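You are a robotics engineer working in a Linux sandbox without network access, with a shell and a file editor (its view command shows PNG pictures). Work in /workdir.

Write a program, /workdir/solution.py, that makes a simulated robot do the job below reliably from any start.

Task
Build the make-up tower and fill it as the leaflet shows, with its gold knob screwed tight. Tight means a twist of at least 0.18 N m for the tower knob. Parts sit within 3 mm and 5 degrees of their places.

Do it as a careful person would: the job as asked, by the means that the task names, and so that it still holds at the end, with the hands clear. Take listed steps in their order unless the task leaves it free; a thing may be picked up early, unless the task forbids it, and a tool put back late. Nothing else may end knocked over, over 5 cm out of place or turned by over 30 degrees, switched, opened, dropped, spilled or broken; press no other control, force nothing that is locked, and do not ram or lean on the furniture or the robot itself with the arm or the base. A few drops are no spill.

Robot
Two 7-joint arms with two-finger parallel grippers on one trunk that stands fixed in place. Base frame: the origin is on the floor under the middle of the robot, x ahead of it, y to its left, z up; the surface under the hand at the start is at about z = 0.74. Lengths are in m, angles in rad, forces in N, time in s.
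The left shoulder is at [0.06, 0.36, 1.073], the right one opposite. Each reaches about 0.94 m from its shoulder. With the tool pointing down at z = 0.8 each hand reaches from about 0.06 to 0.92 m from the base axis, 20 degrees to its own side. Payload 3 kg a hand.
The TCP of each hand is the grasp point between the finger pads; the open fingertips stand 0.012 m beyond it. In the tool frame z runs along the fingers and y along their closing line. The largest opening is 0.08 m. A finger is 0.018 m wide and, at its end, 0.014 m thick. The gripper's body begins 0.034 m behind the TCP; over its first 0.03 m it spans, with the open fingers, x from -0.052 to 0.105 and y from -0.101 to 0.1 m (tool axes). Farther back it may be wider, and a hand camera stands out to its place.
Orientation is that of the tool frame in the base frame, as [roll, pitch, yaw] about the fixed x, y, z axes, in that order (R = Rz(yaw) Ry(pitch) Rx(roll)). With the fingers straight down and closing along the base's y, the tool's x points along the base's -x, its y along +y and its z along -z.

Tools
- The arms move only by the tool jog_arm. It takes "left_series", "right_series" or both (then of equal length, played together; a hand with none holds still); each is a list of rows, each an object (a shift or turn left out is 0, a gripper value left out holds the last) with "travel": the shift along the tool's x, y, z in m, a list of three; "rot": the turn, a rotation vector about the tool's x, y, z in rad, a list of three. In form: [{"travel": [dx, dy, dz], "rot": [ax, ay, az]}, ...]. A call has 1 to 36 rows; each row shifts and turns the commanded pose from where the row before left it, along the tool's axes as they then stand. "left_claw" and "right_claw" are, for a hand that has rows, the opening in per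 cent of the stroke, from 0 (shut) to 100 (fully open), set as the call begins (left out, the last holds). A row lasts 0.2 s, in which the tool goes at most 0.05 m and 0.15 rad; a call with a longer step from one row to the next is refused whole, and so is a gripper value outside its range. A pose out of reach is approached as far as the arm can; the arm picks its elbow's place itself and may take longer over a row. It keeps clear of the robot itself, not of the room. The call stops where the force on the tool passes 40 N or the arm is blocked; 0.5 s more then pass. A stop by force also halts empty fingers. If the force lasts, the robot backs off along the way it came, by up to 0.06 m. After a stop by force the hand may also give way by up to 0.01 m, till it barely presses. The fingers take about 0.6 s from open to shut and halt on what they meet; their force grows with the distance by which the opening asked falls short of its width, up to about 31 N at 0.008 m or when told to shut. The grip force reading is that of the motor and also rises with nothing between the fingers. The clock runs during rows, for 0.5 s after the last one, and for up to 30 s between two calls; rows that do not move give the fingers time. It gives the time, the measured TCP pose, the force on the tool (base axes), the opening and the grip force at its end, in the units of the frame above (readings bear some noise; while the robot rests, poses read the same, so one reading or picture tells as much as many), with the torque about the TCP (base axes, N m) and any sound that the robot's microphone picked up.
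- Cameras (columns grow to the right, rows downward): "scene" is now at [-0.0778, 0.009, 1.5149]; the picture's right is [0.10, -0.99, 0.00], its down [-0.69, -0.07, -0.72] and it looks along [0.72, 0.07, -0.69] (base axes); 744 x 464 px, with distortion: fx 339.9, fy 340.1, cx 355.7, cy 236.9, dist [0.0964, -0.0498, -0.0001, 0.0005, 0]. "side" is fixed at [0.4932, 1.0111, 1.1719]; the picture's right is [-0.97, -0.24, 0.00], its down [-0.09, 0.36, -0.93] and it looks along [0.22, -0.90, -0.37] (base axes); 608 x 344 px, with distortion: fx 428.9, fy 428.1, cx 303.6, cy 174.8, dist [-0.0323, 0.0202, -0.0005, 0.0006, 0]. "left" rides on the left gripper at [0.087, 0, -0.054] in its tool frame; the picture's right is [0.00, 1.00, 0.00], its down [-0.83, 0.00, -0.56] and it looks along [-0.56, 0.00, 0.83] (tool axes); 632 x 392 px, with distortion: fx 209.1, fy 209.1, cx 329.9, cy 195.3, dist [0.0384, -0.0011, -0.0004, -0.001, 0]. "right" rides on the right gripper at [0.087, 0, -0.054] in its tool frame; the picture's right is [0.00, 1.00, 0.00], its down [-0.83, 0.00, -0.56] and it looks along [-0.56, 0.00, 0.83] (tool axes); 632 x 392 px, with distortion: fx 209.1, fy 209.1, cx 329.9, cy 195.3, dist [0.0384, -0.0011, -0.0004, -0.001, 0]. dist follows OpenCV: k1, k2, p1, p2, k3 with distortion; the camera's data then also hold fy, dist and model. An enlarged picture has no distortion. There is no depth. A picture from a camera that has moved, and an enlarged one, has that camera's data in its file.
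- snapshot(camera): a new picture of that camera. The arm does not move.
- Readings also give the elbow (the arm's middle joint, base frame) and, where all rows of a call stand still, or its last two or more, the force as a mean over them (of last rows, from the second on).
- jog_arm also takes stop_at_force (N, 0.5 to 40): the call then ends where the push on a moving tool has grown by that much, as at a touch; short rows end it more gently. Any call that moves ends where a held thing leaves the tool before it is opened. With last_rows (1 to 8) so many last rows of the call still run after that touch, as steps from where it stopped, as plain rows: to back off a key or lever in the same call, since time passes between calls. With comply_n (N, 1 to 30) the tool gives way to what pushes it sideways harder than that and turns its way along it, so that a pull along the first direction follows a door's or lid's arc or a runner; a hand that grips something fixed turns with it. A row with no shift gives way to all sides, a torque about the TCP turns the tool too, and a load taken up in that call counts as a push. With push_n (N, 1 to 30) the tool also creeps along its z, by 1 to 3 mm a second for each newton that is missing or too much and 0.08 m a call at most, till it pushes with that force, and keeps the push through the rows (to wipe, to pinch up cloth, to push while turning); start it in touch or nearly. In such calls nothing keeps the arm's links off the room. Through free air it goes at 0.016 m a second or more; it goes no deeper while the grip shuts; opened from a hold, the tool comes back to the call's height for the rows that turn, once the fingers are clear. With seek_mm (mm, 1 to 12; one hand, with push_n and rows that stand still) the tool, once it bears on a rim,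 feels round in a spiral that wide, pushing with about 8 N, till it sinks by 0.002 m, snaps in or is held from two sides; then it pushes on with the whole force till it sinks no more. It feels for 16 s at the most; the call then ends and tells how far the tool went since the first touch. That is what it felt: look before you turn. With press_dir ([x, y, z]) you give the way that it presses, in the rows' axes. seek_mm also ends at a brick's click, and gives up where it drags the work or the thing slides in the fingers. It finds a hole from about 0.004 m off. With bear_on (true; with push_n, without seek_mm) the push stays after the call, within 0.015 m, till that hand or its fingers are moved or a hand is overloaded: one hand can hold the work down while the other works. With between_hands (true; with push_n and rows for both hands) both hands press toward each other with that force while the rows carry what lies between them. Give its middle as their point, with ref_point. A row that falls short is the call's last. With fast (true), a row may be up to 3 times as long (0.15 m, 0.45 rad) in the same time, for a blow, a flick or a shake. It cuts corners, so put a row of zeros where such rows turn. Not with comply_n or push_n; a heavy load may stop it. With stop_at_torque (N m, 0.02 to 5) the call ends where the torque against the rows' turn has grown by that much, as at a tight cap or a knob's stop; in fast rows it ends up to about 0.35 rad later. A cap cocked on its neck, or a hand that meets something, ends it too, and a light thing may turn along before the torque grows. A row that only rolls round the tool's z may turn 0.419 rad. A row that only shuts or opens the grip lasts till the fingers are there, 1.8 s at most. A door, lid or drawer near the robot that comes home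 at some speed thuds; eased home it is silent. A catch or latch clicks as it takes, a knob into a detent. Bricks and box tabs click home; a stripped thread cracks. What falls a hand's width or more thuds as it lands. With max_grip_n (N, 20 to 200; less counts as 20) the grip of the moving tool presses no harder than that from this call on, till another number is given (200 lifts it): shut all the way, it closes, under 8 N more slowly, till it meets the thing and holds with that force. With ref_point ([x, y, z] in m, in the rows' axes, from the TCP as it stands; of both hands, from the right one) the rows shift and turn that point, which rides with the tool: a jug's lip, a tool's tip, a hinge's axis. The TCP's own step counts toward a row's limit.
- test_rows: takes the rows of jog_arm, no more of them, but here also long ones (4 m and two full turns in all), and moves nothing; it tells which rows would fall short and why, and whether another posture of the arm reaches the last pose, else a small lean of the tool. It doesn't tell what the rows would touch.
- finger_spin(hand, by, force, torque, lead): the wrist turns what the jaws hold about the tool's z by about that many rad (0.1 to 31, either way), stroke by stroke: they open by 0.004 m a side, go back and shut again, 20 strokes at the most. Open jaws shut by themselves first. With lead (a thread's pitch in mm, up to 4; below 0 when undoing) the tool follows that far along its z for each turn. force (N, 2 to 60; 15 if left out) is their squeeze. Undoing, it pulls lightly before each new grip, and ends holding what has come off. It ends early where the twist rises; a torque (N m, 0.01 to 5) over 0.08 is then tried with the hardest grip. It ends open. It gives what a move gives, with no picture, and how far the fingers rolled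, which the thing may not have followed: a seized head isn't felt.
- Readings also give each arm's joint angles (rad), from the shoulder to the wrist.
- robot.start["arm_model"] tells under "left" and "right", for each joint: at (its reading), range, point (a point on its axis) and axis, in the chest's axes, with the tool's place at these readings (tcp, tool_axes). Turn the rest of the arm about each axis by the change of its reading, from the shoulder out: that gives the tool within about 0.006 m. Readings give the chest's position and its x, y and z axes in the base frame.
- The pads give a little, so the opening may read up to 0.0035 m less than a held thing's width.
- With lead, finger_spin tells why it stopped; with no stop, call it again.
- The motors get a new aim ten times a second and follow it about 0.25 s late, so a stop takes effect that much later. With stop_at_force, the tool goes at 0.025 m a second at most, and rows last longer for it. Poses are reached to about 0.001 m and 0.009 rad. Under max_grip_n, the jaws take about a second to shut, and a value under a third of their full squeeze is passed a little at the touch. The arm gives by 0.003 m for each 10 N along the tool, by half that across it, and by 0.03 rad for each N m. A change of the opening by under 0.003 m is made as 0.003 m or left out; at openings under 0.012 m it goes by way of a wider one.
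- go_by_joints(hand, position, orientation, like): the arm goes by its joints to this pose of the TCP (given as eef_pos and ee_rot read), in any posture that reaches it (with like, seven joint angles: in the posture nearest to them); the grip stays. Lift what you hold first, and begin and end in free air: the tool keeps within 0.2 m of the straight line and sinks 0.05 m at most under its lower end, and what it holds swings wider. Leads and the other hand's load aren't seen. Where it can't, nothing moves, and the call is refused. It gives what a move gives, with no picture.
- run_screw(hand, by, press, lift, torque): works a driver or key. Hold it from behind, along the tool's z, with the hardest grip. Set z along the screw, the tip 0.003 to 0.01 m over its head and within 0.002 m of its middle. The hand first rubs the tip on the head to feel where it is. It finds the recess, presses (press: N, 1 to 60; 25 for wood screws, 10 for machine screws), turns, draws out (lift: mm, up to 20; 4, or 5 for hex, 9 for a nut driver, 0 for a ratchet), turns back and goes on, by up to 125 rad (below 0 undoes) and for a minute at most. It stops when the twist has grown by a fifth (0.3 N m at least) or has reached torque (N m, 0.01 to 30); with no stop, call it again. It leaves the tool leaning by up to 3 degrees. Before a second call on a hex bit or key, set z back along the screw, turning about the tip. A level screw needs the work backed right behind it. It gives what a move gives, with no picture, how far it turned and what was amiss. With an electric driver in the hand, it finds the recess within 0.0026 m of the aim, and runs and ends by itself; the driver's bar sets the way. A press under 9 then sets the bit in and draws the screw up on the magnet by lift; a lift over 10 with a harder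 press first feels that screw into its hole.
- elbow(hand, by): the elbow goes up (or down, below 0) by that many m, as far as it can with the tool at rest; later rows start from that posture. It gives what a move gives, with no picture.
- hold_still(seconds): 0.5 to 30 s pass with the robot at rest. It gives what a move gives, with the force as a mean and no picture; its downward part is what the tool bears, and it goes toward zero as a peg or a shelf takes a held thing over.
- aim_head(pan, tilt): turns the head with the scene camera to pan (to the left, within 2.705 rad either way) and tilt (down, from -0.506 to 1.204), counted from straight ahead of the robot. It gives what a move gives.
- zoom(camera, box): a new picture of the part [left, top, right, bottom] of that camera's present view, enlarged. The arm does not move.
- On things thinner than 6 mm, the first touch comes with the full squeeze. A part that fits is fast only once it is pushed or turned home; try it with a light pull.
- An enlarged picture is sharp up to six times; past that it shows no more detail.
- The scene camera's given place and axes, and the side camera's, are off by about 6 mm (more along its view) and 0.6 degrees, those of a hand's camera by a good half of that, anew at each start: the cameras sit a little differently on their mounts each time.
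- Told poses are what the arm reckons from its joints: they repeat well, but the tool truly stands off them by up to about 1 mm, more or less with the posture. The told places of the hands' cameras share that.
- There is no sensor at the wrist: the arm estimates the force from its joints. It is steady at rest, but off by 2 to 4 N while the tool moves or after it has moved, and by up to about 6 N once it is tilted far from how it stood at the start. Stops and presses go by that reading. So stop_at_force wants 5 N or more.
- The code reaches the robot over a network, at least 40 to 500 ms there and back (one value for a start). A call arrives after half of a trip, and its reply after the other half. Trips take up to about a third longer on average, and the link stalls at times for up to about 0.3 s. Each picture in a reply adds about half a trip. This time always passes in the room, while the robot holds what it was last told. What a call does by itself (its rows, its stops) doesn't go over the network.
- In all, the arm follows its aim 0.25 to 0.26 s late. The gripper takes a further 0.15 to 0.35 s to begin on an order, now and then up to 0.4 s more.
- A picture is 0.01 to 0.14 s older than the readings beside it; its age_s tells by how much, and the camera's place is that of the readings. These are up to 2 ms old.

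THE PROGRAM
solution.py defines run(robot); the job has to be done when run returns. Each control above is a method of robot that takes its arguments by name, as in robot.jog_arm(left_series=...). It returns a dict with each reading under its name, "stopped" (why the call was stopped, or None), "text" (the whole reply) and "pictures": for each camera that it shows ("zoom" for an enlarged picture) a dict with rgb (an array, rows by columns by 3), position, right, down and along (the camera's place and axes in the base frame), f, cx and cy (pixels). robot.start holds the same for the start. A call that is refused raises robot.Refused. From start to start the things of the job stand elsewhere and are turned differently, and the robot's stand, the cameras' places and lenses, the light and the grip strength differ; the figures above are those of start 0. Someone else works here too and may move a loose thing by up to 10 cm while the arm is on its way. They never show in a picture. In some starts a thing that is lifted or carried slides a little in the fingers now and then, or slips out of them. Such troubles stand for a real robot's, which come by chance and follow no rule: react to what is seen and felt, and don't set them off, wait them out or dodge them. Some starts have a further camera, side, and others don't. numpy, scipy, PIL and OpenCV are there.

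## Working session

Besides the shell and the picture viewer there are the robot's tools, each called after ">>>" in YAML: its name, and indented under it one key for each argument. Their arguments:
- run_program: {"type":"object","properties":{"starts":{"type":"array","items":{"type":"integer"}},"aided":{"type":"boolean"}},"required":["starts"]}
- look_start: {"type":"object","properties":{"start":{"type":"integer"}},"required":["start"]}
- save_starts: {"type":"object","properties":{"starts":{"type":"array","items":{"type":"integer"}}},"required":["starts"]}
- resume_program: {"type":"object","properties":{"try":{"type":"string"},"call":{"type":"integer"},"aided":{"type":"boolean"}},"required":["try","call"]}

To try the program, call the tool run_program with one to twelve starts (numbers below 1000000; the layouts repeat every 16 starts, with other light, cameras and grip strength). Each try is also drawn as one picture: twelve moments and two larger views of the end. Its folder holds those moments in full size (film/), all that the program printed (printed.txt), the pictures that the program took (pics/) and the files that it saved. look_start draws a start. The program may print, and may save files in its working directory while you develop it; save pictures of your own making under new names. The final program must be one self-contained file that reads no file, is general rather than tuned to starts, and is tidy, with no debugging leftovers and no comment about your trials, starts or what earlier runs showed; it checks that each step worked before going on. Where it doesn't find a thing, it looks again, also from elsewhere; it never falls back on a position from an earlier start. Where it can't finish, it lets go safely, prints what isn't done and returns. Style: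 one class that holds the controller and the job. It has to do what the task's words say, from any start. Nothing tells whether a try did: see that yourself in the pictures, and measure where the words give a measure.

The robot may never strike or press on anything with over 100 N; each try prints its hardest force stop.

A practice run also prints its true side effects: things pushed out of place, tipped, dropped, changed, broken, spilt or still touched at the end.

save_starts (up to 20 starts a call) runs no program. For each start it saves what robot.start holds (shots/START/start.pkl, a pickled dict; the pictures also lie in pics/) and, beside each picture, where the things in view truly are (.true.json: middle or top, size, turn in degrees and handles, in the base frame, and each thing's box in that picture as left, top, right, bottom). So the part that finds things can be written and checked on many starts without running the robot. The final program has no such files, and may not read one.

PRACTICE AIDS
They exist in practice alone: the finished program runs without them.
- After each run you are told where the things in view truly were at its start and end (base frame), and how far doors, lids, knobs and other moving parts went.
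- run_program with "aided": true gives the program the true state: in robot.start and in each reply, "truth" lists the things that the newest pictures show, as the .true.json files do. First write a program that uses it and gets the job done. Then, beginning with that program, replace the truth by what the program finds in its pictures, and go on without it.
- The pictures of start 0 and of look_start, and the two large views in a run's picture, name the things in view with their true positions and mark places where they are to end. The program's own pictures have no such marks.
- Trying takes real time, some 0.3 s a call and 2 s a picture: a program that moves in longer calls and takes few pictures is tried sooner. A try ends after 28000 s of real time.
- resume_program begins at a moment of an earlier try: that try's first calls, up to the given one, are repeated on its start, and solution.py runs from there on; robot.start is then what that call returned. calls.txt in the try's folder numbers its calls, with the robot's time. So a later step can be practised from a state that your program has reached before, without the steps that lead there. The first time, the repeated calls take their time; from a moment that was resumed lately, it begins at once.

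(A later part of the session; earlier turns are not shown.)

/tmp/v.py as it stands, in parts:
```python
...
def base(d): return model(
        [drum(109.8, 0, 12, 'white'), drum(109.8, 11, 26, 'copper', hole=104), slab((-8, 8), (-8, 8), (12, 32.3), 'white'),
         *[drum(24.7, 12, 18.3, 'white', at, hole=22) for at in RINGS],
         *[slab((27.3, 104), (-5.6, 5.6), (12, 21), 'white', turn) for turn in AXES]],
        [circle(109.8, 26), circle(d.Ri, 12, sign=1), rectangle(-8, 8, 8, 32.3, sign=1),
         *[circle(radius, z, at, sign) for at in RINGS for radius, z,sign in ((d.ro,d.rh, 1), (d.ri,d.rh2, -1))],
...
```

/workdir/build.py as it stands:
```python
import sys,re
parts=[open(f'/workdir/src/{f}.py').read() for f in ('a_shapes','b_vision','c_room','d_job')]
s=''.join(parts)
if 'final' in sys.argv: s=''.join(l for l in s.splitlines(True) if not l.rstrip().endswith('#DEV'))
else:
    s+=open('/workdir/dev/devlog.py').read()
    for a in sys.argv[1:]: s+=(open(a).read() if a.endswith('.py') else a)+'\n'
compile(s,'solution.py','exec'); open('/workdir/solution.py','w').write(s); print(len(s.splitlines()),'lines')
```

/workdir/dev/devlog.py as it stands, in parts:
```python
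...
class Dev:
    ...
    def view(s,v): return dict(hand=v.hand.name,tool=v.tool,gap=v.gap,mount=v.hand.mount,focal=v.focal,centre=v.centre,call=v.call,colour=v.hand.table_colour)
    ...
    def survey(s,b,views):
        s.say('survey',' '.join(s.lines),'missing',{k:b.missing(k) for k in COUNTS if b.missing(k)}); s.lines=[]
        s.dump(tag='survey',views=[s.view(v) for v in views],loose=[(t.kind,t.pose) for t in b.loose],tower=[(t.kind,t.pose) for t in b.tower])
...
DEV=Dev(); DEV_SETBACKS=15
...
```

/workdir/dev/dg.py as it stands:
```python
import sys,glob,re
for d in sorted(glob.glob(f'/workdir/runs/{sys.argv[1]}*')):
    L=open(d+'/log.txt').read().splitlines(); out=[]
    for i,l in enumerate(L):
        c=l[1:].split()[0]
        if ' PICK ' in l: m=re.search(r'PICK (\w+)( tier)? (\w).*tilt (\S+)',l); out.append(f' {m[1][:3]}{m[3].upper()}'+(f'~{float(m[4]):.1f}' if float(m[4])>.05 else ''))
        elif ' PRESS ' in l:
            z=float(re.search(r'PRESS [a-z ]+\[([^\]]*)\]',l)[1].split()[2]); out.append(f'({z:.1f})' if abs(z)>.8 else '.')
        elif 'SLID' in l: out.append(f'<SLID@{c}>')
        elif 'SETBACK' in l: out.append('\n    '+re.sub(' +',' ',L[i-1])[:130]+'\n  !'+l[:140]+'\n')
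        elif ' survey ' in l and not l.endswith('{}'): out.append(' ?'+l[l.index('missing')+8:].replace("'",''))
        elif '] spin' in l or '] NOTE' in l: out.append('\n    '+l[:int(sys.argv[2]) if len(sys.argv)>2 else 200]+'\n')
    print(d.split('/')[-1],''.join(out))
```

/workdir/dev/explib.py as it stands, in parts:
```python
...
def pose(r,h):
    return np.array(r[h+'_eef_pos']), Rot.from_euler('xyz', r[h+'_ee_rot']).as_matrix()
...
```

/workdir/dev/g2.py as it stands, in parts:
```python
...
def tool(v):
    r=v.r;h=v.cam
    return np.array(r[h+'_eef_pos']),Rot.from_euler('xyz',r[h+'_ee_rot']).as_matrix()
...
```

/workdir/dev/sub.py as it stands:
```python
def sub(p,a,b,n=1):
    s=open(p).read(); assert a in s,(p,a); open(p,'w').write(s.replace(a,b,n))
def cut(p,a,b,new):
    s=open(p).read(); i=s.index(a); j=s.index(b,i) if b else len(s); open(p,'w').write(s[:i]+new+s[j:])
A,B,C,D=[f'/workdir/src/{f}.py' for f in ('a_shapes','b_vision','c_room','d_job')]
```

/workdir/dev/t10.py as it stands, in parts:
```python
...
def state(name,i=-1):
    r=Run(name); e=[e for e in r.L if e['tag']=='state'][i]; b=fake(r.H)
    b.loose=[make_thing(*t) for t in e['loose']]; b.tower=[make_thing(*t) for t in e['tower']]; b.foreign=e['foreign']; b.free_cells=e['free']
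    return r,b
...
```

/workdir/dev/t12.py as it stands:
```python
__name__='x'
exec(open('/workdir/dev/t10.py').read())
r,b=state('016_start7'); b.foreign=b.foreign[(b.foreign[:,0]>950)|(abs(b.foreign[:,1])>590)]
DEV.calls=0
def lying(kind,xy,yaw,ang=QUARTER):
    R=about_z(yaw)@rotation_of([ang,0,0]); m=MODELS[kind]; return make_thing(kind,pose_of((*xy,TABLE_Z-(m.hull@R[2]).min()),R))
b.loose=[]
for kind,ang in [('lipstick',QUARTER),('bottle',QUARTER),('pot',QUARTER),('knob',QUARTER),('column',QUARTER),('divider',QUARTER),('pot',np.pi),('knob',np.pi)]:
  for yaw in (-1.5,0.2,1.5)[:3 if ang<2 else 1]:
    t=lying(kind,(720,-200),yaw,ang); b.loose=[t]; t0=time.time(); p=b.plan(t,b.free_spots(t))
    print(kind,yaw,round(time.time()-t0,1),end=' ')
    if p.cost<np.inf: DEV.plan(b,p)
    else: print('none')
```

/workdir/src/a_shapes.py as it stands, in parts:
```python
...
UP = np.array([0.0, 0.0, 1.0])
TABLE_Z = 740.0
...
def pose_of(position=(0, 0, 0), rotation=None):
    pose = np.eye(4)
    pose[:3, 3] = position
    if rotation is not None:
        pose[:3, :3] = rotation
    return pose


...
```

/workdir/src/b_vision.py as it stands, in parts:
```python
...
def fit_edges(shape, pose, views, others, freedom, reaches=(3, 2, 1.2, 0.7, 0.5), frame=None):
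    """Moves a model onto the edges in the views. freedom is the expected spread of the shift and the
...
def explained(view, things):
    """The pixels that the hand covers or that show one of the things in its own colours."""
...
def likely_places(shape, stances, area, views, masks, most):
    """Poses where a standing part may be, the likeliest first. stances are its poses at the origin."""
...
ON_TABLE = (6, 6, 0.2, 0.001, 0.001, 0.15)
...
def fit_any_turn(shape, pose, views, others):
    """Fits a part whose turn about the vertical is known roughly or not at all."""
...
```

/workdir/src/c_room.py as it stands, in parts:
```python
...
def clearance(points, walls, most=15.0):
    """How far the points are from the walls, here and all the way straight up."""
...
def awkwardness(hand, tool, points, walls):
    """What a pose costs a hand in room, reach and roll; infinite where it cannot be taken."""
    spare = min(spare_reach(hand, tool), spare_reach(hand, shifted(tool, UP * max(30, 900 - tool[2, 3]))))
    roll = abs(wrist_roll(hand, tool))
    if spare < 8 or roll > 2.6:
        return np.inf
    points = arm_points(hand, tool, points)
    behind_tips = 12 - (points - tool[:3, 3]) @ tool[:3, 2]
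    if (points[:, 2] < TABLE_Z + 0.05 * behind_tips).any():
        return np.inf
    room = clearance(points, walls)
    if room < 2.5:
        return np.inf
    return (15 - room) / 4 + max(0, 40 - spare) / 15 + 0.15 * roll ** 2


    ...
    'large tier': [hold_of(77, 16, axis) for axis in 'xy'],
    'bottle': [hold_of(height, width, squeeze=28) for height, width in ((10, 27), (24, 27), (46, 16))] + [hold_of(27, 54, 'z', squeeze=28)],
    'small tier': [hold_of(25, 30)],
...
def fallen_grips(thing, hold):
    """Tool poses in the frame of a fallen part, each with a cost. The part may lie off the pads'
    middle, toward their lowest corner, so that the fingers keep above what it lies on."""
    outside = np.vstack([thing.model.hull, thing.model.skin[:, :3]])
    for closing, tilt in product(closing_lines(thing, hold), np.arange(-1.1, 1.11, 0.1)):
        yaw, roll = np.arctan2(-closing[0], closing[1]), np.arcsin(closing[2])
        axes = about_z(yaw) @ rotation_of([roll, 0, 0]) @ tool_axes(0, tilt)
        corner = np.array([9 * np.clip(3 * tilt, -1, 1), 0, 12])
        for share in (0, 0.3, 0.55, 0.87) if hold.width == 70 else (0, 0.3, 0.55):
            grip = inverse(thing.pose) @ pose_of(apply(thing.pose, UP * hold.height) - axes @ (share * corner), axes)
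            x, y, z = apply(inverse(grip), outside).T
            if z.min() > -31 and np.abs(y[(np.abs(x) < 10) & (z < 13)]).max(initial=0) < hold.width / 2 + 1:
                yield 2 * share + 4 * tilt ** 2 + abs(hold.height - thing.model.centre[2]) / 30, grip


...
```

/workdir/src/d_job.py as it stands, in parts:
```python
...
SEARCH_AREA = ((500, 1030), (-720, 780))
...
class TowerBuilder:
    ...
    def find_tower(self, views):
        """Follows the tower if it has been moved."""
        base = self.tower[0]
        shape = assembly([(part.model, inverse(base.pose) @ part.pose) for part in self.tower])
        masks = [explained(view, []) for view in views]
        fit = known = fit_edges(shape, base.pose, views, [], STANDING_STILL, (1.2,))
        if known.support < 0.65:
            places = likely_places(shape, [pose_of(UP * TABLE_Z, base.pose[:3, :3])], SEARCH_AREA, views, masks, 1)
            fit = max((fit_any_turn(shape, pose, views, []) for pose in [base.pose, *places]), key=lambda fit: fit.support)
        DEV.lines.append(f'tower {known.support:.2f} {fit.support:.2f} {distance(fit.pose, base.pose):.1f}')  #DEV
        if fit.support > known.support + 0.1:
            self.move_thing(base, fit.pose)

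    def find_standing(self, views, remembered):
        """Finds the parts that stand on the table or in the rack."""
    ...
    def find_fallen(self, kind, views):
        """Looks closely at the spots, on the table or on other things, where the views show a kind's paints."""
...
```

```bash
cd /workdir && cat > /tmp/p.py <<'E'
exec(open('/workdir/dev/sub.py').read())
cut(C,"    behind_tips = 12 -","    if room < 2.5:","""    behind_fingers = (points - tool[:3, 3]) @ tool[:3, 2] < -30
    room = min(clearance(points, walls), points[behind_fingers, 2].min() - TABLE_Z)
""")
sub(C,"    if room < 2.5:\n        return np.inf\n    return (15","    if room < 2.5 or points[:, 2].min() < TABLE_Z - 1:\n        return np.inf\n    return (15")
sub(C,"((10, 27), (24, 27), (46, 16))","((10, 27), (22, 27), (32, 27), (48, 16))")
sub(C,"/ 30, grip","/ 60, grip")
E
python /tmp/p.py && python build.py && python dev/t12.py | cut -c18-200 | head -18 | awk 'NR%3==2' && cat > dev/t13.py <<'E'
__name__='x'
exec(open('/workdir/dev/t10.py').read())
r,b=state('016_start7',0); e=[e for e in r.L if e['tag']=='survey' and e['call']>475][3]; views=[r.view(d) for d in e['views']]
for p in b.tower: p.parent=None
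b.survey_views=views; DEV.dump=lambda **d:None; DEV.view=lambda v:None
t=time.time(); rem,b.loose=b.loose,[]; b.find_tower(views); print(time.time()-t); b.find_standing(views,rem); DEV.survey(b,views); print(time.time()-t)
class Stop(Exception): pass
def cr(hand,points): print('circle',hand.name,points.mean(0)); return views
b.circle_round=cr
b.find_fallen('lipstick',views); print(time.time()-t)
E
python dev/t13.py
```

```text
1915 lines
[0 0 real 1] PICK lipstick right [ 720. -200.  750.] -> [ 738. -168.  740.] h 54 None leans 1.57 0.00 tools 0.80 0.77 cost 8.03 tilt 0.77 yaws -1.37 0.79
 0 real 3] PICK bottle right [ 720. -200.  753.] -> [ 698. -168.  740.] h 48 None leans 1.57 0.00 tools 0.90 0.67 cost 9.07 tilt 0.67 yaws -1.37 0.79
real 6] PICK pot right [ 720. -200.  761.] -> [ 698. -160.  746.] h 32 None leans 1.57 0.30 tools 0.40 0.87 cost 6.93 tilt 1.17 yaws 1.77 1.57
 real 9] PICK knob right [ 720. -200.  755.] -> [ 698. -164.  744.] h 15 None leans 1.57 0.30 tools 0.50 0.77 cost 7.81 tilt 1.07 yaws 1.77 1.57
 0 real 11] PICK column right [ 720. -200.  756.] -> [ 738. -168.  740.] h 58 None leans 1.57 0.00 tools 0.80 0.77 cost 6.92 tilt 0.77 yaws -1.37 0.79
0 0 real 12] PICK divider right [ 720. -200.  742.] -> [ 718. -202.  740.] h 32 x leans 1.57 0.00 tools 0.50 1.07 cost 12.24 tilt 1.07 yaws 1.77 1.96
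42.51520776748657
[0 0] survey tower 0.48 0.65 1.5 rac61/82 (60/81) div[-0.73 -0.73 -0.65 -0.81] lip63/80 lip58/81 lip48/83 missing {'lipstick': 1}
49.93839955329895
circle right [ 698.247 -106.879  751.639]
[0 0] NOTE fallen lipstick [ 698. -107.  752.] -> [ 705.3 -152.7  749.7] axis [-0.183  0.983  0.006] col 0.51 sup 0.74 1172
60.91346287727356
```

```bash
cd /workdir && cat > /tmp/p.py <<'E'
exec(open('/workdir/dev/sub.py').read())
cut(D,"        masks = [explained(view, []) for view in views]\n        fit = known","        DEV.lines.append(f'tower","""        known, fit = (fit_edges(shape, base.pose, views, [], ON_TABLE, reaches) for reaches in ((1.2,), (3, 2, 1.2, 0.7)))
        if fit.support < 0.5:
            masks = [explained(view, []) for view in views]
            places = likely_places(shape, [pose_of(UP * TABLE_Z, base.pose[:3, :3])], SEARCH_AREA, views, masks, 1)
            fit = max((fit_any_turn(shape, pose, views, []) for pose in [base.pose, *places]), key=lambda fit: fit.support)
""")
sub('/workdir/dev/dg.py',"r'PICK (\\w+)( tier)? (\\w).*tilt (\\S+)'","r'PICK (\\w+)( tier)? (\\w).*tilt (\\S+)'")
E
python /tmp/p.py && python build.py
```

```text
1915 lines
```

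>>> run_program:
  starts: [32,33,34,35,37,38,39,40,41,42,43,44]

```text
start 32: the program ran to its end; ended at 1107 s after 674 calls; force stops 0; side effects: none; picture: runs/017_start32/film.png
truly, at the start (base frame, m): tower base middle [0.778, 0.111, 0.757], turned -89.0 degrees; cream pot middle [0.895, 0.514, 0.76], turned 74.0 degrees; divider middle [0.633, 0.514, 0.771], turned -2.0 degrees; cream pot middle [0.612, 0.227, 0.76], turned -6.0 degrees; divider middle [0.632, 0.479, 0.771], turned -2.0 degrees; cream pot middle [0.606, 0.093, 0.76], turned -17.0 degrees; divider middle [0.631, 0.444, 0.771], turned -2.0 degrees; cream pot middle [0.71, 0.329, 0.76], turned -41.0 degrees; divider middle [0.629, 0.409, 0.771], turned -2.0 degrees; tower column middle [0.656, -0.261, 0.784], turned -144.0 degrees; large tier middle [0.855, 0.354, 0.791], turned -90.0 degrees; small tier middle [0.935, -0.248, 0.755], turned -4.0 degrees; serum bottle middle [0.835, -0.312, 0.767], turned -13.0 degrees; black lipstick middle [0.696, -0.347, 0.774], turned -21.0 degrees; serum bottle middle [0.682, -0.106, 0.767], turned 134.0 degrees; black lipstick middle [0.661, -0.045, 0.774], turned 106.0 degrees
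truly, at the end (base frame, m): tower base middle [0.662, 0.058, 0.757], turned -90.0 degrees; cream pot middle [0.708, 0.105, 0.772], turned -46.0 degrees; divider middle [0.663, -0.009, 0.775], turned -90.0 degrees; cream pot middle [0.615, 0.105, 0.772], turned 10.0 degrees; divider middle [0.662, 0.123, 0.775], turned -90.0 degrees; cream pot middle [0.616, 0.011, 0.772], turned -79.0 degrees; divider middle [0.728, 0.058, 0.775], turned 0.0 degrees; cream pot middle [0.709, 0.012, 0.772], turned -41.0 degrees; divider middle [0.597, 0.057, 0.775], turned 0.0 degrees; tower column middle [0.662, 0.058, 0.796], turned -179.0 degrees; large tier middle [0.663, 0.058, 0.873], turned -178.0 degrees; small tier middle [0.663, 0.058, 0.899], turned 92.0 degrees; serum bottle middle [0.707, 0.106, 0.854], turned -56.0 degrees; black lipstick middle [0.662, 0.092, 0.923], turned 26.0 degrees; serum bottle middle [0.71, 0.013, 0.854], turned 45.0 degrees; black lipstick middle [0.664, 0.023, 0.923], turned 124.0 degrees
The tower is built and filled, and its knob is tight.

start 33: the program ran to its end; ended at 1618 s after 830 calls; force stops 0; side effects: none; picture: runs/017_start33/film.png
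truly, at the start (base frame, m): tower base middle [0.768, -0.069, 0.757], turned -82.0 degrees; cream pot middle [0.716, 0.444, 0.76], turned 173.0 degrees; divider middle [0.65, 0.369, 0.771], turned 1.0 degrees; cream pot middle [0.597, -0.025, 0.76], turned -159.0 degrees; divider middle [0.651, 0.334, 0.771], turned 1.0 degrees; cream pot middle [0.786, 0.105, 0.76], turned -99.0 degrees; divider middle [0.651, 0.299, 0.771], turned 1.0 degrees; cream pot middle [0.681, 0.144, 0.76], turned -35.0 degrees; divider middle [0.651, 0.264, 0.771], turned 1.0 degrees; tower column middle [0.72, -0.31, 0.784], turned -96.0 degrees; large tier middle [0.828, 0.237, 0.791], turned -89.0 degrees; small tier middle [0.698, -0.547, 0.755], turned 108.0 degrees; serum bottle middle [0.652, -0.382, 0.767], turned -75.0 degrees; black lipstick middle [0.612, -0.149, 0.774], turned 37.0 degrees; serum bottle middle [0.706, -0.375, 0.767], turned -108.0 degrees; black lipstick middle [0.807, -0.245, 0.774], turned -179.0 degrees
truly, at the end (base frame, m): tower base middle [0.668, -0.013, 0.757], turned -90.0 degrees; cream pot middle [0.714, 0.034, 0.772], turned 112.0 degrees; divider middle [0.668, -0.079, 0.775], turned -90.0 degrees; cream pot middle [0.622, 0.034, 0.772], turned -178.0 degrees; divider middle [0.668, 0.054, 0.775], turned -90.0 degrees; cream pot middle [0.714, -0.059, 0.772], turned -82.0 degrees; divider middle [0.601, -0.012, 0.775], turned 0.0 degrees; cream pot middle [0.621, -0.059, 0.772], turned -110.0 degrees; divider middle [0.733, -0.012, 0.775], turned 0.0 degrees; tower column middle [0.668, -0.012, 0.796], turned -90.0 degrees; large tier middle [0.668, -0.012, 0.873], turned -87.0 degrees; small tier middle [0.668, -0.013, 0.899], turned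 92.0 degrees; serum bottle middle [0.717, -0.057, 0.854], turned -117.0 degrees; black lipstick middle [0.702, -0.011, 0.923], turned -32.0 degrees; serum bottle middle [0.618, 0.032, 0.854], turned 88.0 degrees; black lipstick middle [0.669, -0.048, 0.923], turned -145.0 degrees
Setback: the pot has slipped out of the fingers.
Setback: the bottle has slipped out of the fingers.
The tower is built and filled, and its knob is tight.

start 34: the program ran to its end; ended at 696 s after 439 calls; force stops 0; side effects: none; picture: runs/017_start34/film.png
truly, at the start (base frame, m): tower base middle [0.76, 0.053, 0.757], turned -78.0 degrees; cream pot middle [0.586, 0.017, 0.76], turned 168.0 degrees; divider middle [0.655, 0.51, 0.771], turned 15.0 degrees; cream pot middle [0.586, 0.16, 0.76], turned -4.0 degrees; divider middle [0.664, 0.476, 0.771], turned 15.0 degrees; cream pot middle [0.652, 0.307, 0.76], turned -98.0 degrees; divider middle [0.673, 0.442, 0.771], turned 15.0 degrees; cream pot middle [0.662, 0.234, 0.76], turned -74.0 degrees; divider middle [0.682, 0.408, 0.771], turned 15.0 degrees; tower column middle [0.783, -0.332, 0.784], turned -59.0 degrees; large tier middle [0.855, 0.305, 0.791], turned -93.0 degrees; small tier middle [0.903, -0.192, 0.755], turned 82.0 degrees; serum bottle middle [0.656, -0.147, 0.767], turned 36.0 degrees; black lipstick middle [0.732, -0.312, 0.774], turned 25.0 degrees; serum bottle middle [0.783, -0.396, 0.767], turned 172.0 degrees; black lipstick middle [0.58, -0.077, 0.774], turned 152.0 degrees
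truly, at the end (base frame, m): tower base middle [0.672, 0.033, 0.757], turned -90.0 degrees; cream pot middle [0.718, -0.013, 0.772], turned -163.0 degrees; divider middle [0.672, -0.033, 0.775], turned -90.0 degrees; cream pot middle [0.626, -0.013, 0.772], turned -49.0 degrees; divider middle [0.671, 0.099, 0.775], turned -90.0 degrees; cream pot middle [0.718, 0.08, 0.772], turned 171.0 degrees; divider middle [0.737, 0.033, 0.775], turned 0.0 degrees; cream pot middle [0.625, 0.08, 0.772], turned -58.0 degrees; divider middle [0.606, 0.033, 0.775], turned 0.0 degrees; tower column middle [0.672, 0.033, 0.796], turned 0.0 degrees; large tier middle [0.672, 0.033, 0.873], turned -180.0 degrees; small tier middle [0.903, -0.192, 0.755], turned 82.0 degrees; serum bottle middle [0.626, -0.013, 0.854], turned 156.0 degrees; black lipstick middle [0.732, -0.312, 0.774], turned 25.0 degrees; serum bottle middle [0.719, -0.014, 0.854], turned 127.0 degrees; black lipstick middle [0.58, -0.077, 0.774], turned 152.0 degrees
Setback: the right hand fell short.
Setback: the right hand fell short.
Setback: the right hand fell short.
Setback: the right hand fell short.
Setback: the right hand fell short.
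Setback: the right hand fell short.
Setback: the right hand fell short.
Setback: the right hand fell short.
Setback: the right hand fell short.
Setback: the right hand fell short.
Setback: the right hand fell short.
Not done: 1 x small tier not in place, 1 x knob not in place, 4 x lipstick not in place.

start 35: the program ran to its end; ended at 1128 s after 656 calls; force stops 0; side effects: none; picture: runs/017_start35/film.png
truly, at the start (base frame, m): tower base middle [0.778, -0.075, 0.757], turned -105.0 degrees; cream pot middle [0.777, 0.319, 0.76], turned -102.0 degrees; divider middle [0.676, 0.34, 0.771], turned 6.0 degrees; cream pot middle [0.6, 0.169, 0.76], turned -113.0 degrees; divider middle [0.68, 0.305, 0.771], turned 6.0 degrees; cream pot middle [0.585, 0.266, 0.76], turned -91.0 degrees; divider middle [0.683, 0.271, 0.771], turned 6.0 degrees; cream pot middle [0.677, 0.11, 0.76], turned -44.0 degrees; divider middle [0.686, 0.236, 0.771], turned 6.0 degrees; tower column middle [0.689, -0.501, 0.784], turned 34.0 degrees; large tier middle [0.846, 0.178, 0.791], turned -88.0 degrees; small tier middle [0.808, -0.331, 0.755], turned -177.0 degrees; serum bottle middle [0.683, -0.325, 0.767], turned 155.0 degrees; black lipstick middle [0.62, -0.409, 0.774], turned 161.0 degrees; serum bottle middle [0.615, -0.358, 0.767], turned -83.0 degrees; black lipstick middle [0.741, -0.426, 0.774], turned 40.0 degrees
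truly, at the end (base frame, m): tower base middle [0.672, -0.008, 0.757], turned -90.0 degrees; cream pot middle [0.719, 0.039, 0.772], turned 139.0 degrees; divider middle [0.673, -0.073, 0.775], turned -90.0 degrees; cream pot middle [0.625, -0.053, 0.772], turned -157.0 degrees; divider middle [0.672, 0.058, 0.775], turned -90.0 degrees; cream pot middle [0.719, -0.053, 0.772], turned -122.0 degrees; divider middle [0.607, -0.008, 0.775], turned 0.0 degrees; cream pot middle [0.625, 0.038, 0.772], turned -31.0 degrees; divider middle [0.738, -0.007, 0.775], turned 0.0 degrees; tower column middle [0.672, -0.008, 0.796], turned 90.0 degrees; large tier middle [0.672, -0.008, 0.873], turned -179.0 degrees; small tier middle [0.672, -0.008, 0.899], turned 91.0 degrees; serum bottle middle [0.624, 0.038, 0.854], turned -158.0 degrees; black lipstick middle [0.672, -0.043, 0.923], turned -152.0 degrees; serum bottle middle [0.626, -0.056, 0.854], turned 37.0 degrees; black lipstick middle [0.706, -0.008, 0.923], turned -4.0 degrees
The tower is built and filled, and its knob is tight.

start 37: the program ran to its end; ended at 1037 s after 628 calls; force stops 0; side effects: none; picture: runs/017_start37/film.png
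truly, at the start (base frame, m): tower base middle [0.663, 0.01, 0.757], turned -130.0 degrees; cream pot middle [0.878, 0.152, 0.76], turned 44.0 degrees; divider middle [0.617, 0.35, 0.771], turned 3.0 degrees; cream pot middle [0.898, 0.279, 0.76], turned -115.0 degrees; divider middle [0.618, 0.315, 0.771], turned 3.0 degrees; cream pot middle [0.744, 0.25, 0.76], turned -111.0 degrees; divider middle [0.62, 0.28, 0.771], turned 3.0 degrees; cream pot middle [0.663, 0.537, 0.76], turned -134.0 degrees; divider middle [0.622, 0.245, 0.771], turned 3.0 degrees; tower column middle [0.658, -0.276, 0.784], turned -14.0 degrees; large tier middle [0.832, 0.429, 0.791], turned 171.0 degrees; small tier middle [0.845, -0.253, 0.755], turned -99.0 degrees; serum bottle middle [0.725, -0.338, 0.767], turned -159.0 degrees; black lipstick middle [0.599, -0.336, 0.774], turned -121.0 degrees; serum bottle middle [0.854, -0.488, 0.767], turned 14.0 degrees; black lipstick middle [0.62, -0.182, 0.774], turned -80.0 degrees
truly, at the end (base frame, m): tower base middle [0.663, -0.002, 0.757], turned -90.0 degrees; cream pot middle [0.71, -0.048, 0.772], turned 29.0 degrees; divider middle [0.663, -0.068, 0.775], turned -90.0 degrees; cream pot middle [0.71, 0.045, 0.772], turned 139.0 degrees; divider middle [0.663, 0.063, 0.775], turned -90.0 degrees; cream pot middle [0.616, -0.049, 0.772], turned 173.0 degrees; divider middle [0.728, -0.003, 0.775], turned 0.0 degrees; cream pot middle [0.616, 0.044, 0.772], turned -147.0 degrees; divider middle [0.597, -0.002, 0.775], turned 0.0 degrees; tower column middle [0.663, -0.002, 0.796], turned 0.0 degrees; large tier middle [0.663, -0.002, 0.873], turned 90.0 degrees; small tier middle [0.663, -0.002, 0.899], turned 0.0 degrees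; serum bottle middle [0.616, 0.044, 0.854], turned -25.0 degrees; black lipstick middle [0.664, -0.036, 0.923], turned -76.0 degrees; serum bottle middle [0.616, -0.049, 0.854], turned 74.0 degrees; black lipstick middle [0.663, 0.032, 0.923], turned -49.0 degrees
The tower is built and filled, and its knob is tight.

start 38: the program ran to its end; ended at 1356 s after 782 calls; force stops 0; side effects: none; picture: runs/017_start38/film.png
truly, at the start (base frame, m): tower base middle [0.786, 0.076, 0.757], turned -100.0 degrees; cream pot middle [0.598, 0.266, 0.76], turned 73.0 degrees; divider middle [0.62, 0.559, 0.771], turned 32.0 degrees; cream pot middle [0.586, 0.018, 0.76], turned 100.0 degrees; divider middle [0.639, 0.529, 0.771], turned 32.0 degrees; cream pot middle [0.8, 0.494, 0.76], turned -145.0 degrees; divider middle [0.657, 0.499, 0.771], turned 32.0 degrees; cream pot middle [0.708, 0.29, 0.76], turned -63.0 degrees; divider middle [0.676, 0.47, 0.771], turned 32.0 degrees; tower column middle [0.926, -0.266, 0.784], turned 31.0 degrees; large tier middle [0.844, 0.312, 0.791], turned -88.0 degrees; small tier middle [0.894, -0.138, 0.755], turned -7.0 degrees; serum bottle middle [0.777, -0.201, 0.767], turned -20.0 degrees; black lipstick middle [0.591, 0.08, 0.774], turned 53.0 degrees; serum bottle middle [0.721, -0.11, 0.767], turned 31.0 degrees; black lipstick middle [0.867, -0.299, 0.774], turned 97.0 degrees
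truly, at the end (base frame, m): tower base middle [0.658, 0.033, 0.757], turned -90.0 degrees; cream pot middle [0.611, -0.013, 0.772], turned -2.0 degrees; divider middle [0.657, -0.033, 0.775], turned -90.0 degrees; cream pot middle [0.611, 0.08, 0.772], turned 126.0 degrees; divider middle [0.658, 0.1, 0.775], turned -90.0 degrees; cream pot middle [0.705, -0.014, 0.772], turned -160.0 degrees; divider middle [0.723, 0.033, 0.775], turned 0.0 degrees; cream pot middle [0.705, 0.08, 0.772], turned 163.0 degrees; divider middle [0.592, 0.033, 0.775], turned 0.0 degrees; tower column middle [0.657, 0.033, 0.796], turned 87.0 degrees; large tier middle [0.658, 0.033, 0.873], turned 175.0 degrees; small tier middle [0.658, 0.033, 0.899], turned -95.0 degrees; serum bottle middle [0.615, 0.083, 0.854], turned 4.0 degrees; black lipstick middle [0.691, 0.03, 0.923], turned 119.0 degrees; serum bottle middle [0.708, 0.075, 0.854], turned -10.0 degrees; black lipstick middle [0.623, 0.036, 0.923], turned 76.0 degrees
Setback: the divider has slipped out of the fingers.
Setback: a divider has been moved.
Setback: a bottle has been moved.
Setback: a lipstick has been moved.
Setback: a bottle has been moved.
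Setback: the knob has slipped out of the fingers.
Setback: the knob has slipped out of the fingers.
The tower is built and filled, and its knob is tight.

start 39: the program ran to its end; ended at 1309 s after 722 calls; force stops 0; side effects: none; picture: runs/017_start39/film.png
truly, at the start (base frame, m): tower base middle [0.769, 0.129, 0.757], turned -87.0 degrees; cream pot middle [0.618, 0.394, 0.76], turned -115.0 degrees; divider middle [0.642, 0.568, 0.771], turned 14.0 degrees; cream pot middle [0.575, 0.309, 0.76], turned -71.0 degrees; divider middle [0.651, 0.534, 0.771], turned 14.0 degrees; cream pot middle [0.801, 0.33, 0.76], turned -89.0 degrees; divider middle [0.659, 0.5, 0.771], turned 14.0 degrees; cream pot middle [0.706, 0.305, 0.76], turned -47.0 degrees; divider middle [0.667, 0.466, 0.771], turned 14.0 degrees; tower column middle [0.595, 0.109, 0.784], turned -68.0 degrees; large tier middle [0.944, 0.491, 0.791], turned 110.0 degrees; small tier middle [0.876, -0.107, 0.755], turned -64.0 degrees; serum bottle middle [0.853, -0.341, 0.767], turned 139.0 degrees; black lipstick middle [0.645, -0.051, 0.774], turned -3.0 degrees; serum bottle middle [0.696, -0.315, 0.767], turned 159.0 degrees; black lipstick middle [0.712, -0.194, 0.774], turned 125.0 degrees
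truly, at the end (base frame, m): tower base middle [0.658, 0.093, 0.757], turned -90.0 degrees; cream pot middle [0.703, 0.046, 0.772], turned -116.0 degrees; divider middle [0.657, 0.027, 0.775], turned -90.0 degrees; cream pot middle [0.706, 0.139, 0.772], turned -161.0 degrees; divider middle [0.658, 0.159, 0.775], turned -91.0 degrees; cream pot middle [0.611, 0.139, 0.772], turned -90.0 degrees; divider middle [0.723, 0.092, 0.775], turned -1.0 degrees; cream pot middle [0.611, 0.047, 0.772], turned -137.0 degrees; divider middle [0.592, 0.093, 0.775], turned -1.0 degrees; tower column middle [0.658, 0.093, 0.796], turned -91.0 degrees; large tier middle [0.658, 0.093, 0.873], turned -1.0 degrees; small tier middle [0.659, 0.093, 0.899], turned -91.0 degrees; serum bottle middle [0.705, 0.139, 0.854], turned 108.0 degrees; black lipstick middle [0.693, 0.093, 0.923], turned -79.0 degrees; serum bottle middle [0.613, 0.14, 0.854], turned -156.0 degrees; black lipstick middle [0.624, 0.094, 0.923], turned 63.0 degrees
Setback: the lipstick does not go into its place.
Setback: the right hand was stopped on its way: stopped in row 17 (right hand): the arm was blocked; the commanded pose is now the measured one.
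Setback: the right hand was stopped on its way: stopped in row 7 (right hand): the arm was blocked; the commanded pose is now the measured one.
Setback: the right hand was stopped on its way: stopped in row 7 (right hand): the arm was blocked; the commanded pose is now the measured one.
The tower is built and filled, and its knob is tight.

start 40: the program ran to its end; ended at 1244 s after 674 calls; force stops 0; side effects: none; picture: runs/017_start40/film.png
truly, at the start (base frame, m): tower base middle [0.82, -0.022, 0.757], turned -94.0 degrees; cream pot middle [0.696, 0.205, 0.76], turned -13.0 degrees; divider middle [0.671, 0.401, 0.771], turned 1.0 degrees; cream pot middle [0.65, 0.075, 0.76], turned 74.0 degrees; divider middle [0.672, 0.366, 0.771], turned 1.0 degrees; cream pot middle [0.804, 0.39, 0.76], turned 43.0 degrees; divider middle [0.672, 0.331, 0.771], turned 1.0 degrees; cream pot middle [0.628, -0.06, 0.76], turned -58.0 degrees; divider middle [0.673, 0.296, 0.771], turned 1.0 degrees; tower column middle [0.648, -0.354, 0.784], turned -28.0 degrees; large tier middle [0.84, 0.245, 0.791], turned -90.0 degrees; small tier middle [0.944, -0.297, 0.755], turned -86.0 degrees; serum bottle middle [0.624, -0.27, 0.767], turned -66.0 degrees; black lipstick middle [0.711, -0.253, 0.774], turned -134.0 degrees; serum bottle middle [0.666, -0.17, 0.767], turned -135.0 degrees; black lipstick middle [0.872, -0.466, 0.774], turned -132.0 degrees
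truly, at the end (base frame, m): tower base middle [0.668, 0.018, 0.757], turned 0.0 degrees; cream pot middle [0.621, 0.065, 0.772], turned 2.0 degrees; divider middle [0.667, -0.047, 0.775], turned -90.0 degrees; cream pot middle [0.715, 0.065, 0.772], turned 12.0 degrees; divider middle [0.667, 0.083, 0.775], turned -90.0 degrees; cream pot middle [0.713, -0.029, 0.772], turned 42.0 degrees; divider middle [0.733, 0.017, 0.775], turned 0.0 degrees; cream pot middle [0.621, -0.029, 0.772], turned -119.0 degrees; divider middle [0.602, 0.018, 0.775], turned 0.0 degrees; tower column middle [0.668, 0.018, 0.796], turned -1.0 degrees; large tier middle [0.668, 0.018, 0.873], turned -179.0 degrees; small tier middle [0.668, 0.018, 0.899], turned 1.0 degrees; serum bottle middle [0.715, -0.028, 0.854], turned -126.0 degrees; black lipstick middle [0.668, -0.016, 0.923], turned -102.0 degrees; serum bottle middle [0.622, -0.03, 0.854], turned -149.0 degrees; black lipstick middle [0.633, 0.017, 0.923], turned -131.0 degrees
Setback: the left camera does not see the base where it was.
The tower is built and filled, and its knob is tight.

start 41: the program ran to its end; ended at 1188 s after 587 calls; force stops 0; side effects: none; picture: runs/017_start41/film.png
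truly, at the start (base frame, m): tower base middle [0.803, 0.048, 0.757], turned -81.0 degrees; cream pot middle [0.824, 0.466, 0.76], turned -9.0 degrees; divider middle [0.668, 0.475, 0.771], turned -5.0 degrees; cream pot middle [0.571, 0.347, 0.76], turned -4.0 degrees; divider middle [0.665, 0.44, 0.771], turned -5.0 degrees; cream pot middle [0.707, 0.291, 0.76], turned -102.0 degrees; divider middle [0.662, 0.405, 0.771], turned -5.0 degrees; cream pot middle [0.621, 0.169, 0.76], turned -53.0 degrees; divider middle [0.659, 0.37, 0.771], turned -5.0 degrees; tower column middle [0.643, -0.141, 0.784], turned 57.0 degrees; large tier middle [0.84, 0.295, 0.791], turned -90.0 degrees; small tier middle [0.813, -0.231, 0.755], turned 118.0 degrees; serum bottle middle [0.7, -0.264, 0.767], turned 54.0 degrees; black lipstick middle [0.695, -0.337, 0.774], turned 178.0 degrees; serum bottle middle [0.627, -0.315, 0.767], turned 80.0 degrees; black lipstick middle [0.74, -0.34, 0.774], turned 75.0 degrees
truly, at the end (base frame, m): tower base middle [0.673, 0.007, 0.757], turned -180.0 degrees; cream pot middle [0.72, -0.039, 0.772], turned -24.0 degrees; divider middle [0.673, -0.059, 0.775], turned -90.0 degrees; cream pot middle [0.72, 0.055, 0.772], turned -123.0 degrees; divider middle [0.673, 0.072, 0.775], turned -90.0 degrees; cream pot middle [0.627, -0.039, 0.772], turned 153.0 degrees; divider middle [0.608, 0.007, 0.775], turned 0.0 degrees; cream pot middle [0.627, 0.053, 0.772], turned -37.0 degrees; divider middle [0.739, 0.007, 0.775], turned 0.0 degrees; tower column middle [0.673, 0.007, 0.796], turned -1.0 degrees; large tier middle [0.673, 0.007, 0.873], turned -180.0 degrees; small tier middle [0.673, 0.007, 0.899], turned -180.0 degrees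; serum bottle middle [0.627, -0.039, 0.854], turned 174.0 degrees; black lipstick middle [0.708, 0.007, 0.923], turned 133.0 degrees; serum bottle middle [0.626, 0.053, 0.854], turned -146.0 degrees; black lipstick middle [0.672, 0.041, 0.923], turned 135.0 degrees
The tower is built and filled, and its knob is tight.

start 42: the program ran to its end; ended at 1342 s after 759 calls; force stops 0; side effects: none; picture: runs/017_start42/film.png
truly, at the start (base frame, m): tower base middle [0.794, -0.092, 0.757], turned 85.0 degrees; cream pot middle [0.627, 0.148, 0.76], turned -85.0 degrees; divider middle [0.677, 0.371, 0.771], turned 1.0 degrees; cream pot middle [0.813, 0.437, 0.76], turned 73.0 degrees; divider middle [0.678, 0.336, 0.771], turned 1.0 degrees; cream pot middle [0.697, 0.12, 0.76], turned 42.0 degrees; divider middle [0.678, 0.301, 0.771], turned 1.0 degrees; cream pot middle [0.613, 0.062, 0.76], turned -70.0 degrees; divider middle [0.679, 0.266, 0.771], turned 1.0 degrees; tower column middle [0.635, -0.173, 0.784], turned 24.0 degrees; large tier middle [0.841, 0.214, 0.791], turned -86.0 degrees; small tier middle [0.92, -0.381, 0.755], turned -92.0 degrees; serum bottle middle [0.823, -0.391, 0.767], turned -82.0 degrees; black lipstick middle [0.751, -0.573, 0.774], turned 144.0 degrees; serum bottle middle [0.643, -0.073, 0.767], turned 85.0 degrees; black lipstick middle [0.599, -0.253, 0.774], turned 93.0 degrees
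truly, at the end (base frame, m): tower base middle [0.657, -0.032, 0.757], turned 90.0 degrees; cream pot middle [0.611, -0.079, 0.772], turned -161.0 degrees; divider middle [0.658, -0.098, 0.775], turned -90.0 degrees; cream pot middle [0.704, -0.079, 0.772], turned 73.0 degrees; divider middle [0.657, 0.035, 0.775], turned -90.0 degrees; cream pot middle [0.704, 0.014, 0.772], turned -33.0 degrees; divider middle [0.591, -0.032, 0.775], turned 0.0 degrees; cream pot middle [0.612, 0.015, 0.772], turned -40.0 degrees; divider middle [0.723, -0.032, 0.775], turned 0.0 degrees; tower column middle [0.657, -0.032, 0.796], turned 0.0 degrees; large tier middle [0.657, -0.032, 0.873], turned -179.0 degrees; small tier middle [0.657, -0.032, 0.899], turned -179.0 degrees; serum bottle middle [0.702, 0.016, 0.854], turned -124.0 degrees; black lipstick middle [0.657, 0.002, 0.923], turned -154.0 degrees; serum bottle middle [0.609, 0.013, 0.854], turned 46.0 degrees; black lipstick middle [0.622, -0.033, 0.923], turned 35.0 degrees
Setback: the bottle has slipped out of the fingers.
Setback: the right hand was stopped on its way down: stopped in row 10 (right hand): the force on the tool changed by as much as was asked; the commanded pose now lies on the row's line, as far along as the tool got.
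The tower is built and filled, and its knob is tight.

start 43: the program ran to its end; ended at 1095 s after 647 calls; force stops 0; side effects: none; picture: runs/017_start43/film.png
truly, at the start (base frame, m): tower base middle [0.802, -0.001, 0.757], turned 110.0 degrees; cream pot middle [0.612, 0.263, 0.76], turned -179.0 degrees; divider middle [0.702, 0.348, 0.771], turned -1.0 degrees; cream pot middle [0.61, -0.15, 0.76], turned 92.0 degrees; divider middle [0.701, 0.313, 0.771], turned -1.0 degrees; cream pot middle [0.779, 0.47, 0.76], turned 86.0 degrees; divider middle [0.7, 0.278, 0.771], turned -1.0 degrees; cream pot middle [0.617, 0.179, 0.76], turned 91.0 degrees; divider middle [0.699, 0.243, 0.771], turned -1.0 degrees; tower column middle [0.897, -0.207, 0.784], turned 50.0 degrees; large tier middle [0.858, 0.252, 0.791], turned -88.0 degrees; small tier middle [0.851, -0.309, 0.755], turned 7.0 degrees; serum bottle middle [0.621, -0.068, 0.767], turned -105.0 degrees; black lipstick middle [0.863, -0.404, 0.774], turned -29.0 degrees; serum bottle middle [0.734, -0.347, 0.767], turned -47.0 degrees; black lipstick middle [0.727, -0.185, 0.774], turned 138.0 degrees
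truly, at the end (base frame, m): tower base middle [0.663, 0.023, 0.757], turned 180.0 degrees; cream pot middle [0.616, -0.024, 0.772], turned 60.0 degrees; divider middle [0.663, -0.043, 0.775], turned -90.0 degrees; cream pot middle [0.71, 0.07, 0.772], turned 32.0 degrees; divider middle [0.663, 0.089, 0.775], turned -90.0 degrees; cream pot middle [0.617, 0.07, 0.772], turned 71.0 degrees; divider middle [0.728, 0.022, 0.775], turned 0.0 degrees; cream pot middle [0.709, -0.025, 0.772], turned 121.0 degrees; divider middle [0.596, 0.023, 0.775], turned 0.0 degrees; tower column middle [0.663, 0.023, 0.796], turned 89.0 degrees; large tier middle [0.663, 0.022, 0.873], turned 179.0 degrees; small tier middle [0.663, 0.022, 0.899], turned 89.0 degrees; serum bottle middle [0.617, 0.071, 0.854], turned -92.0 degrees; black lipstick middle [0.696, 0.021, 0.923], turned -30.0 degrees; serum bottle middle [0.615, -0.023, 0.854], turned -42.0 degrees; black lipstick middle [0.664, 0.057, 0.923], turned 167.0 degrees
The tower is built and filled, and its knob is tight.

start 44: the program ran to its end; ended at 1364 s after 826 calls; force stops 0; side effects: none; picture: runs/017_start44/film.png
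truly, at the start (base frame, m): tower base middle [0.811, 0.016, 0.757], turned -89.0 degrees; cream pot middle [0.648, 0.519, 0.76], turned 27.0 degrees; divider middle [0.74, 0.539, 0.771], turned -1.0 degrees; cream pot middle [0.598, 0.215, 0.76], turned -67.0 degrees; divider middle [0.739, 0.504, 0.771], turned -1.0 degrees; cream pot middle [0.605, 0.432, 0.76], turned 51.0 degrees; divider middle [0.738, 0.469, 0.771], turned -1.0 degrees; cream pot middle [0.631, 0.128, 0.76], turned -76.0 degrees; divider middle [0.737, 0.434, 0.771], turned -1.0 degrees; tower column middle [0.745, -0.152, 0.784], turned 148.0 degrees; large tier middle [0.84, 0.306, 0.791], turned 89.0 degrees; small tier middle [0.903, -0.234, 0.755], turned -88.0 degrees; serum bottle middle [0.674, -0.226, 0.767], turned -90.0 degrees; black lipstick middle [0.733, -0.341, 0.774], turned -99.0 degrees; serum bottle middle [0.868, -0.401, 0.767], turned -98.0 degrees; black lipstick middle [0.821, -0.22, 0.774], turned -6.0 degrees
truly, at the end (base frame, m): tower base middle [0.658, 0.028, 0.757], turned -90.0 degrees; cream pot middle [0.611, 0.075, 0.772], turned 11.0 degrees; divider middle [0.658, -0.038, 0.775], turned -90.0 degrees; cream pot middle [0.705, -0.019, 0.772], turned -53.0 degrees; divider middle [0.657, 0.094, 0.775], turned -90.0 degrees; cream pot middle [0.705, 0.075, 0.772], turned -54.0 degrees; divider middle [0.723, 0.028, 0.775], turned 0.0 degrees; cream pot middle [0.611, -0.019, 0.772], turned 101.0 degrees; divider middle [0.592, 0.028, 0.775], turned 0.0 degrees; tower column middle [0.658, 0.028, 0.796], turned 90.0 degrees; large tier middle [0.658, 0.029, 0.873], turned 91.0 degrees; small tier middle [0.658, 0.028, 0.899], turned 1.0 degrees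; serum bottle middle [0.611, 0.074, 0.854], turned -61.0 degrees; black lipstick middle [0.658, 0.062, 0.923], turned -55.0 degrees; serum bottle middle [0.704, 0.075, 0.854], turned -7.0 degrees; black lipstick middle [0.623, 0.028, 0.923], turned -54.0 degrees
Setback: the pot has slipped out of the fingers.
Setback: the base is not where it was.
Setback: the right hand fell short.
Setback: the lipstick does not go into its place.
The tower is built and filled, and its knob is tight.
```

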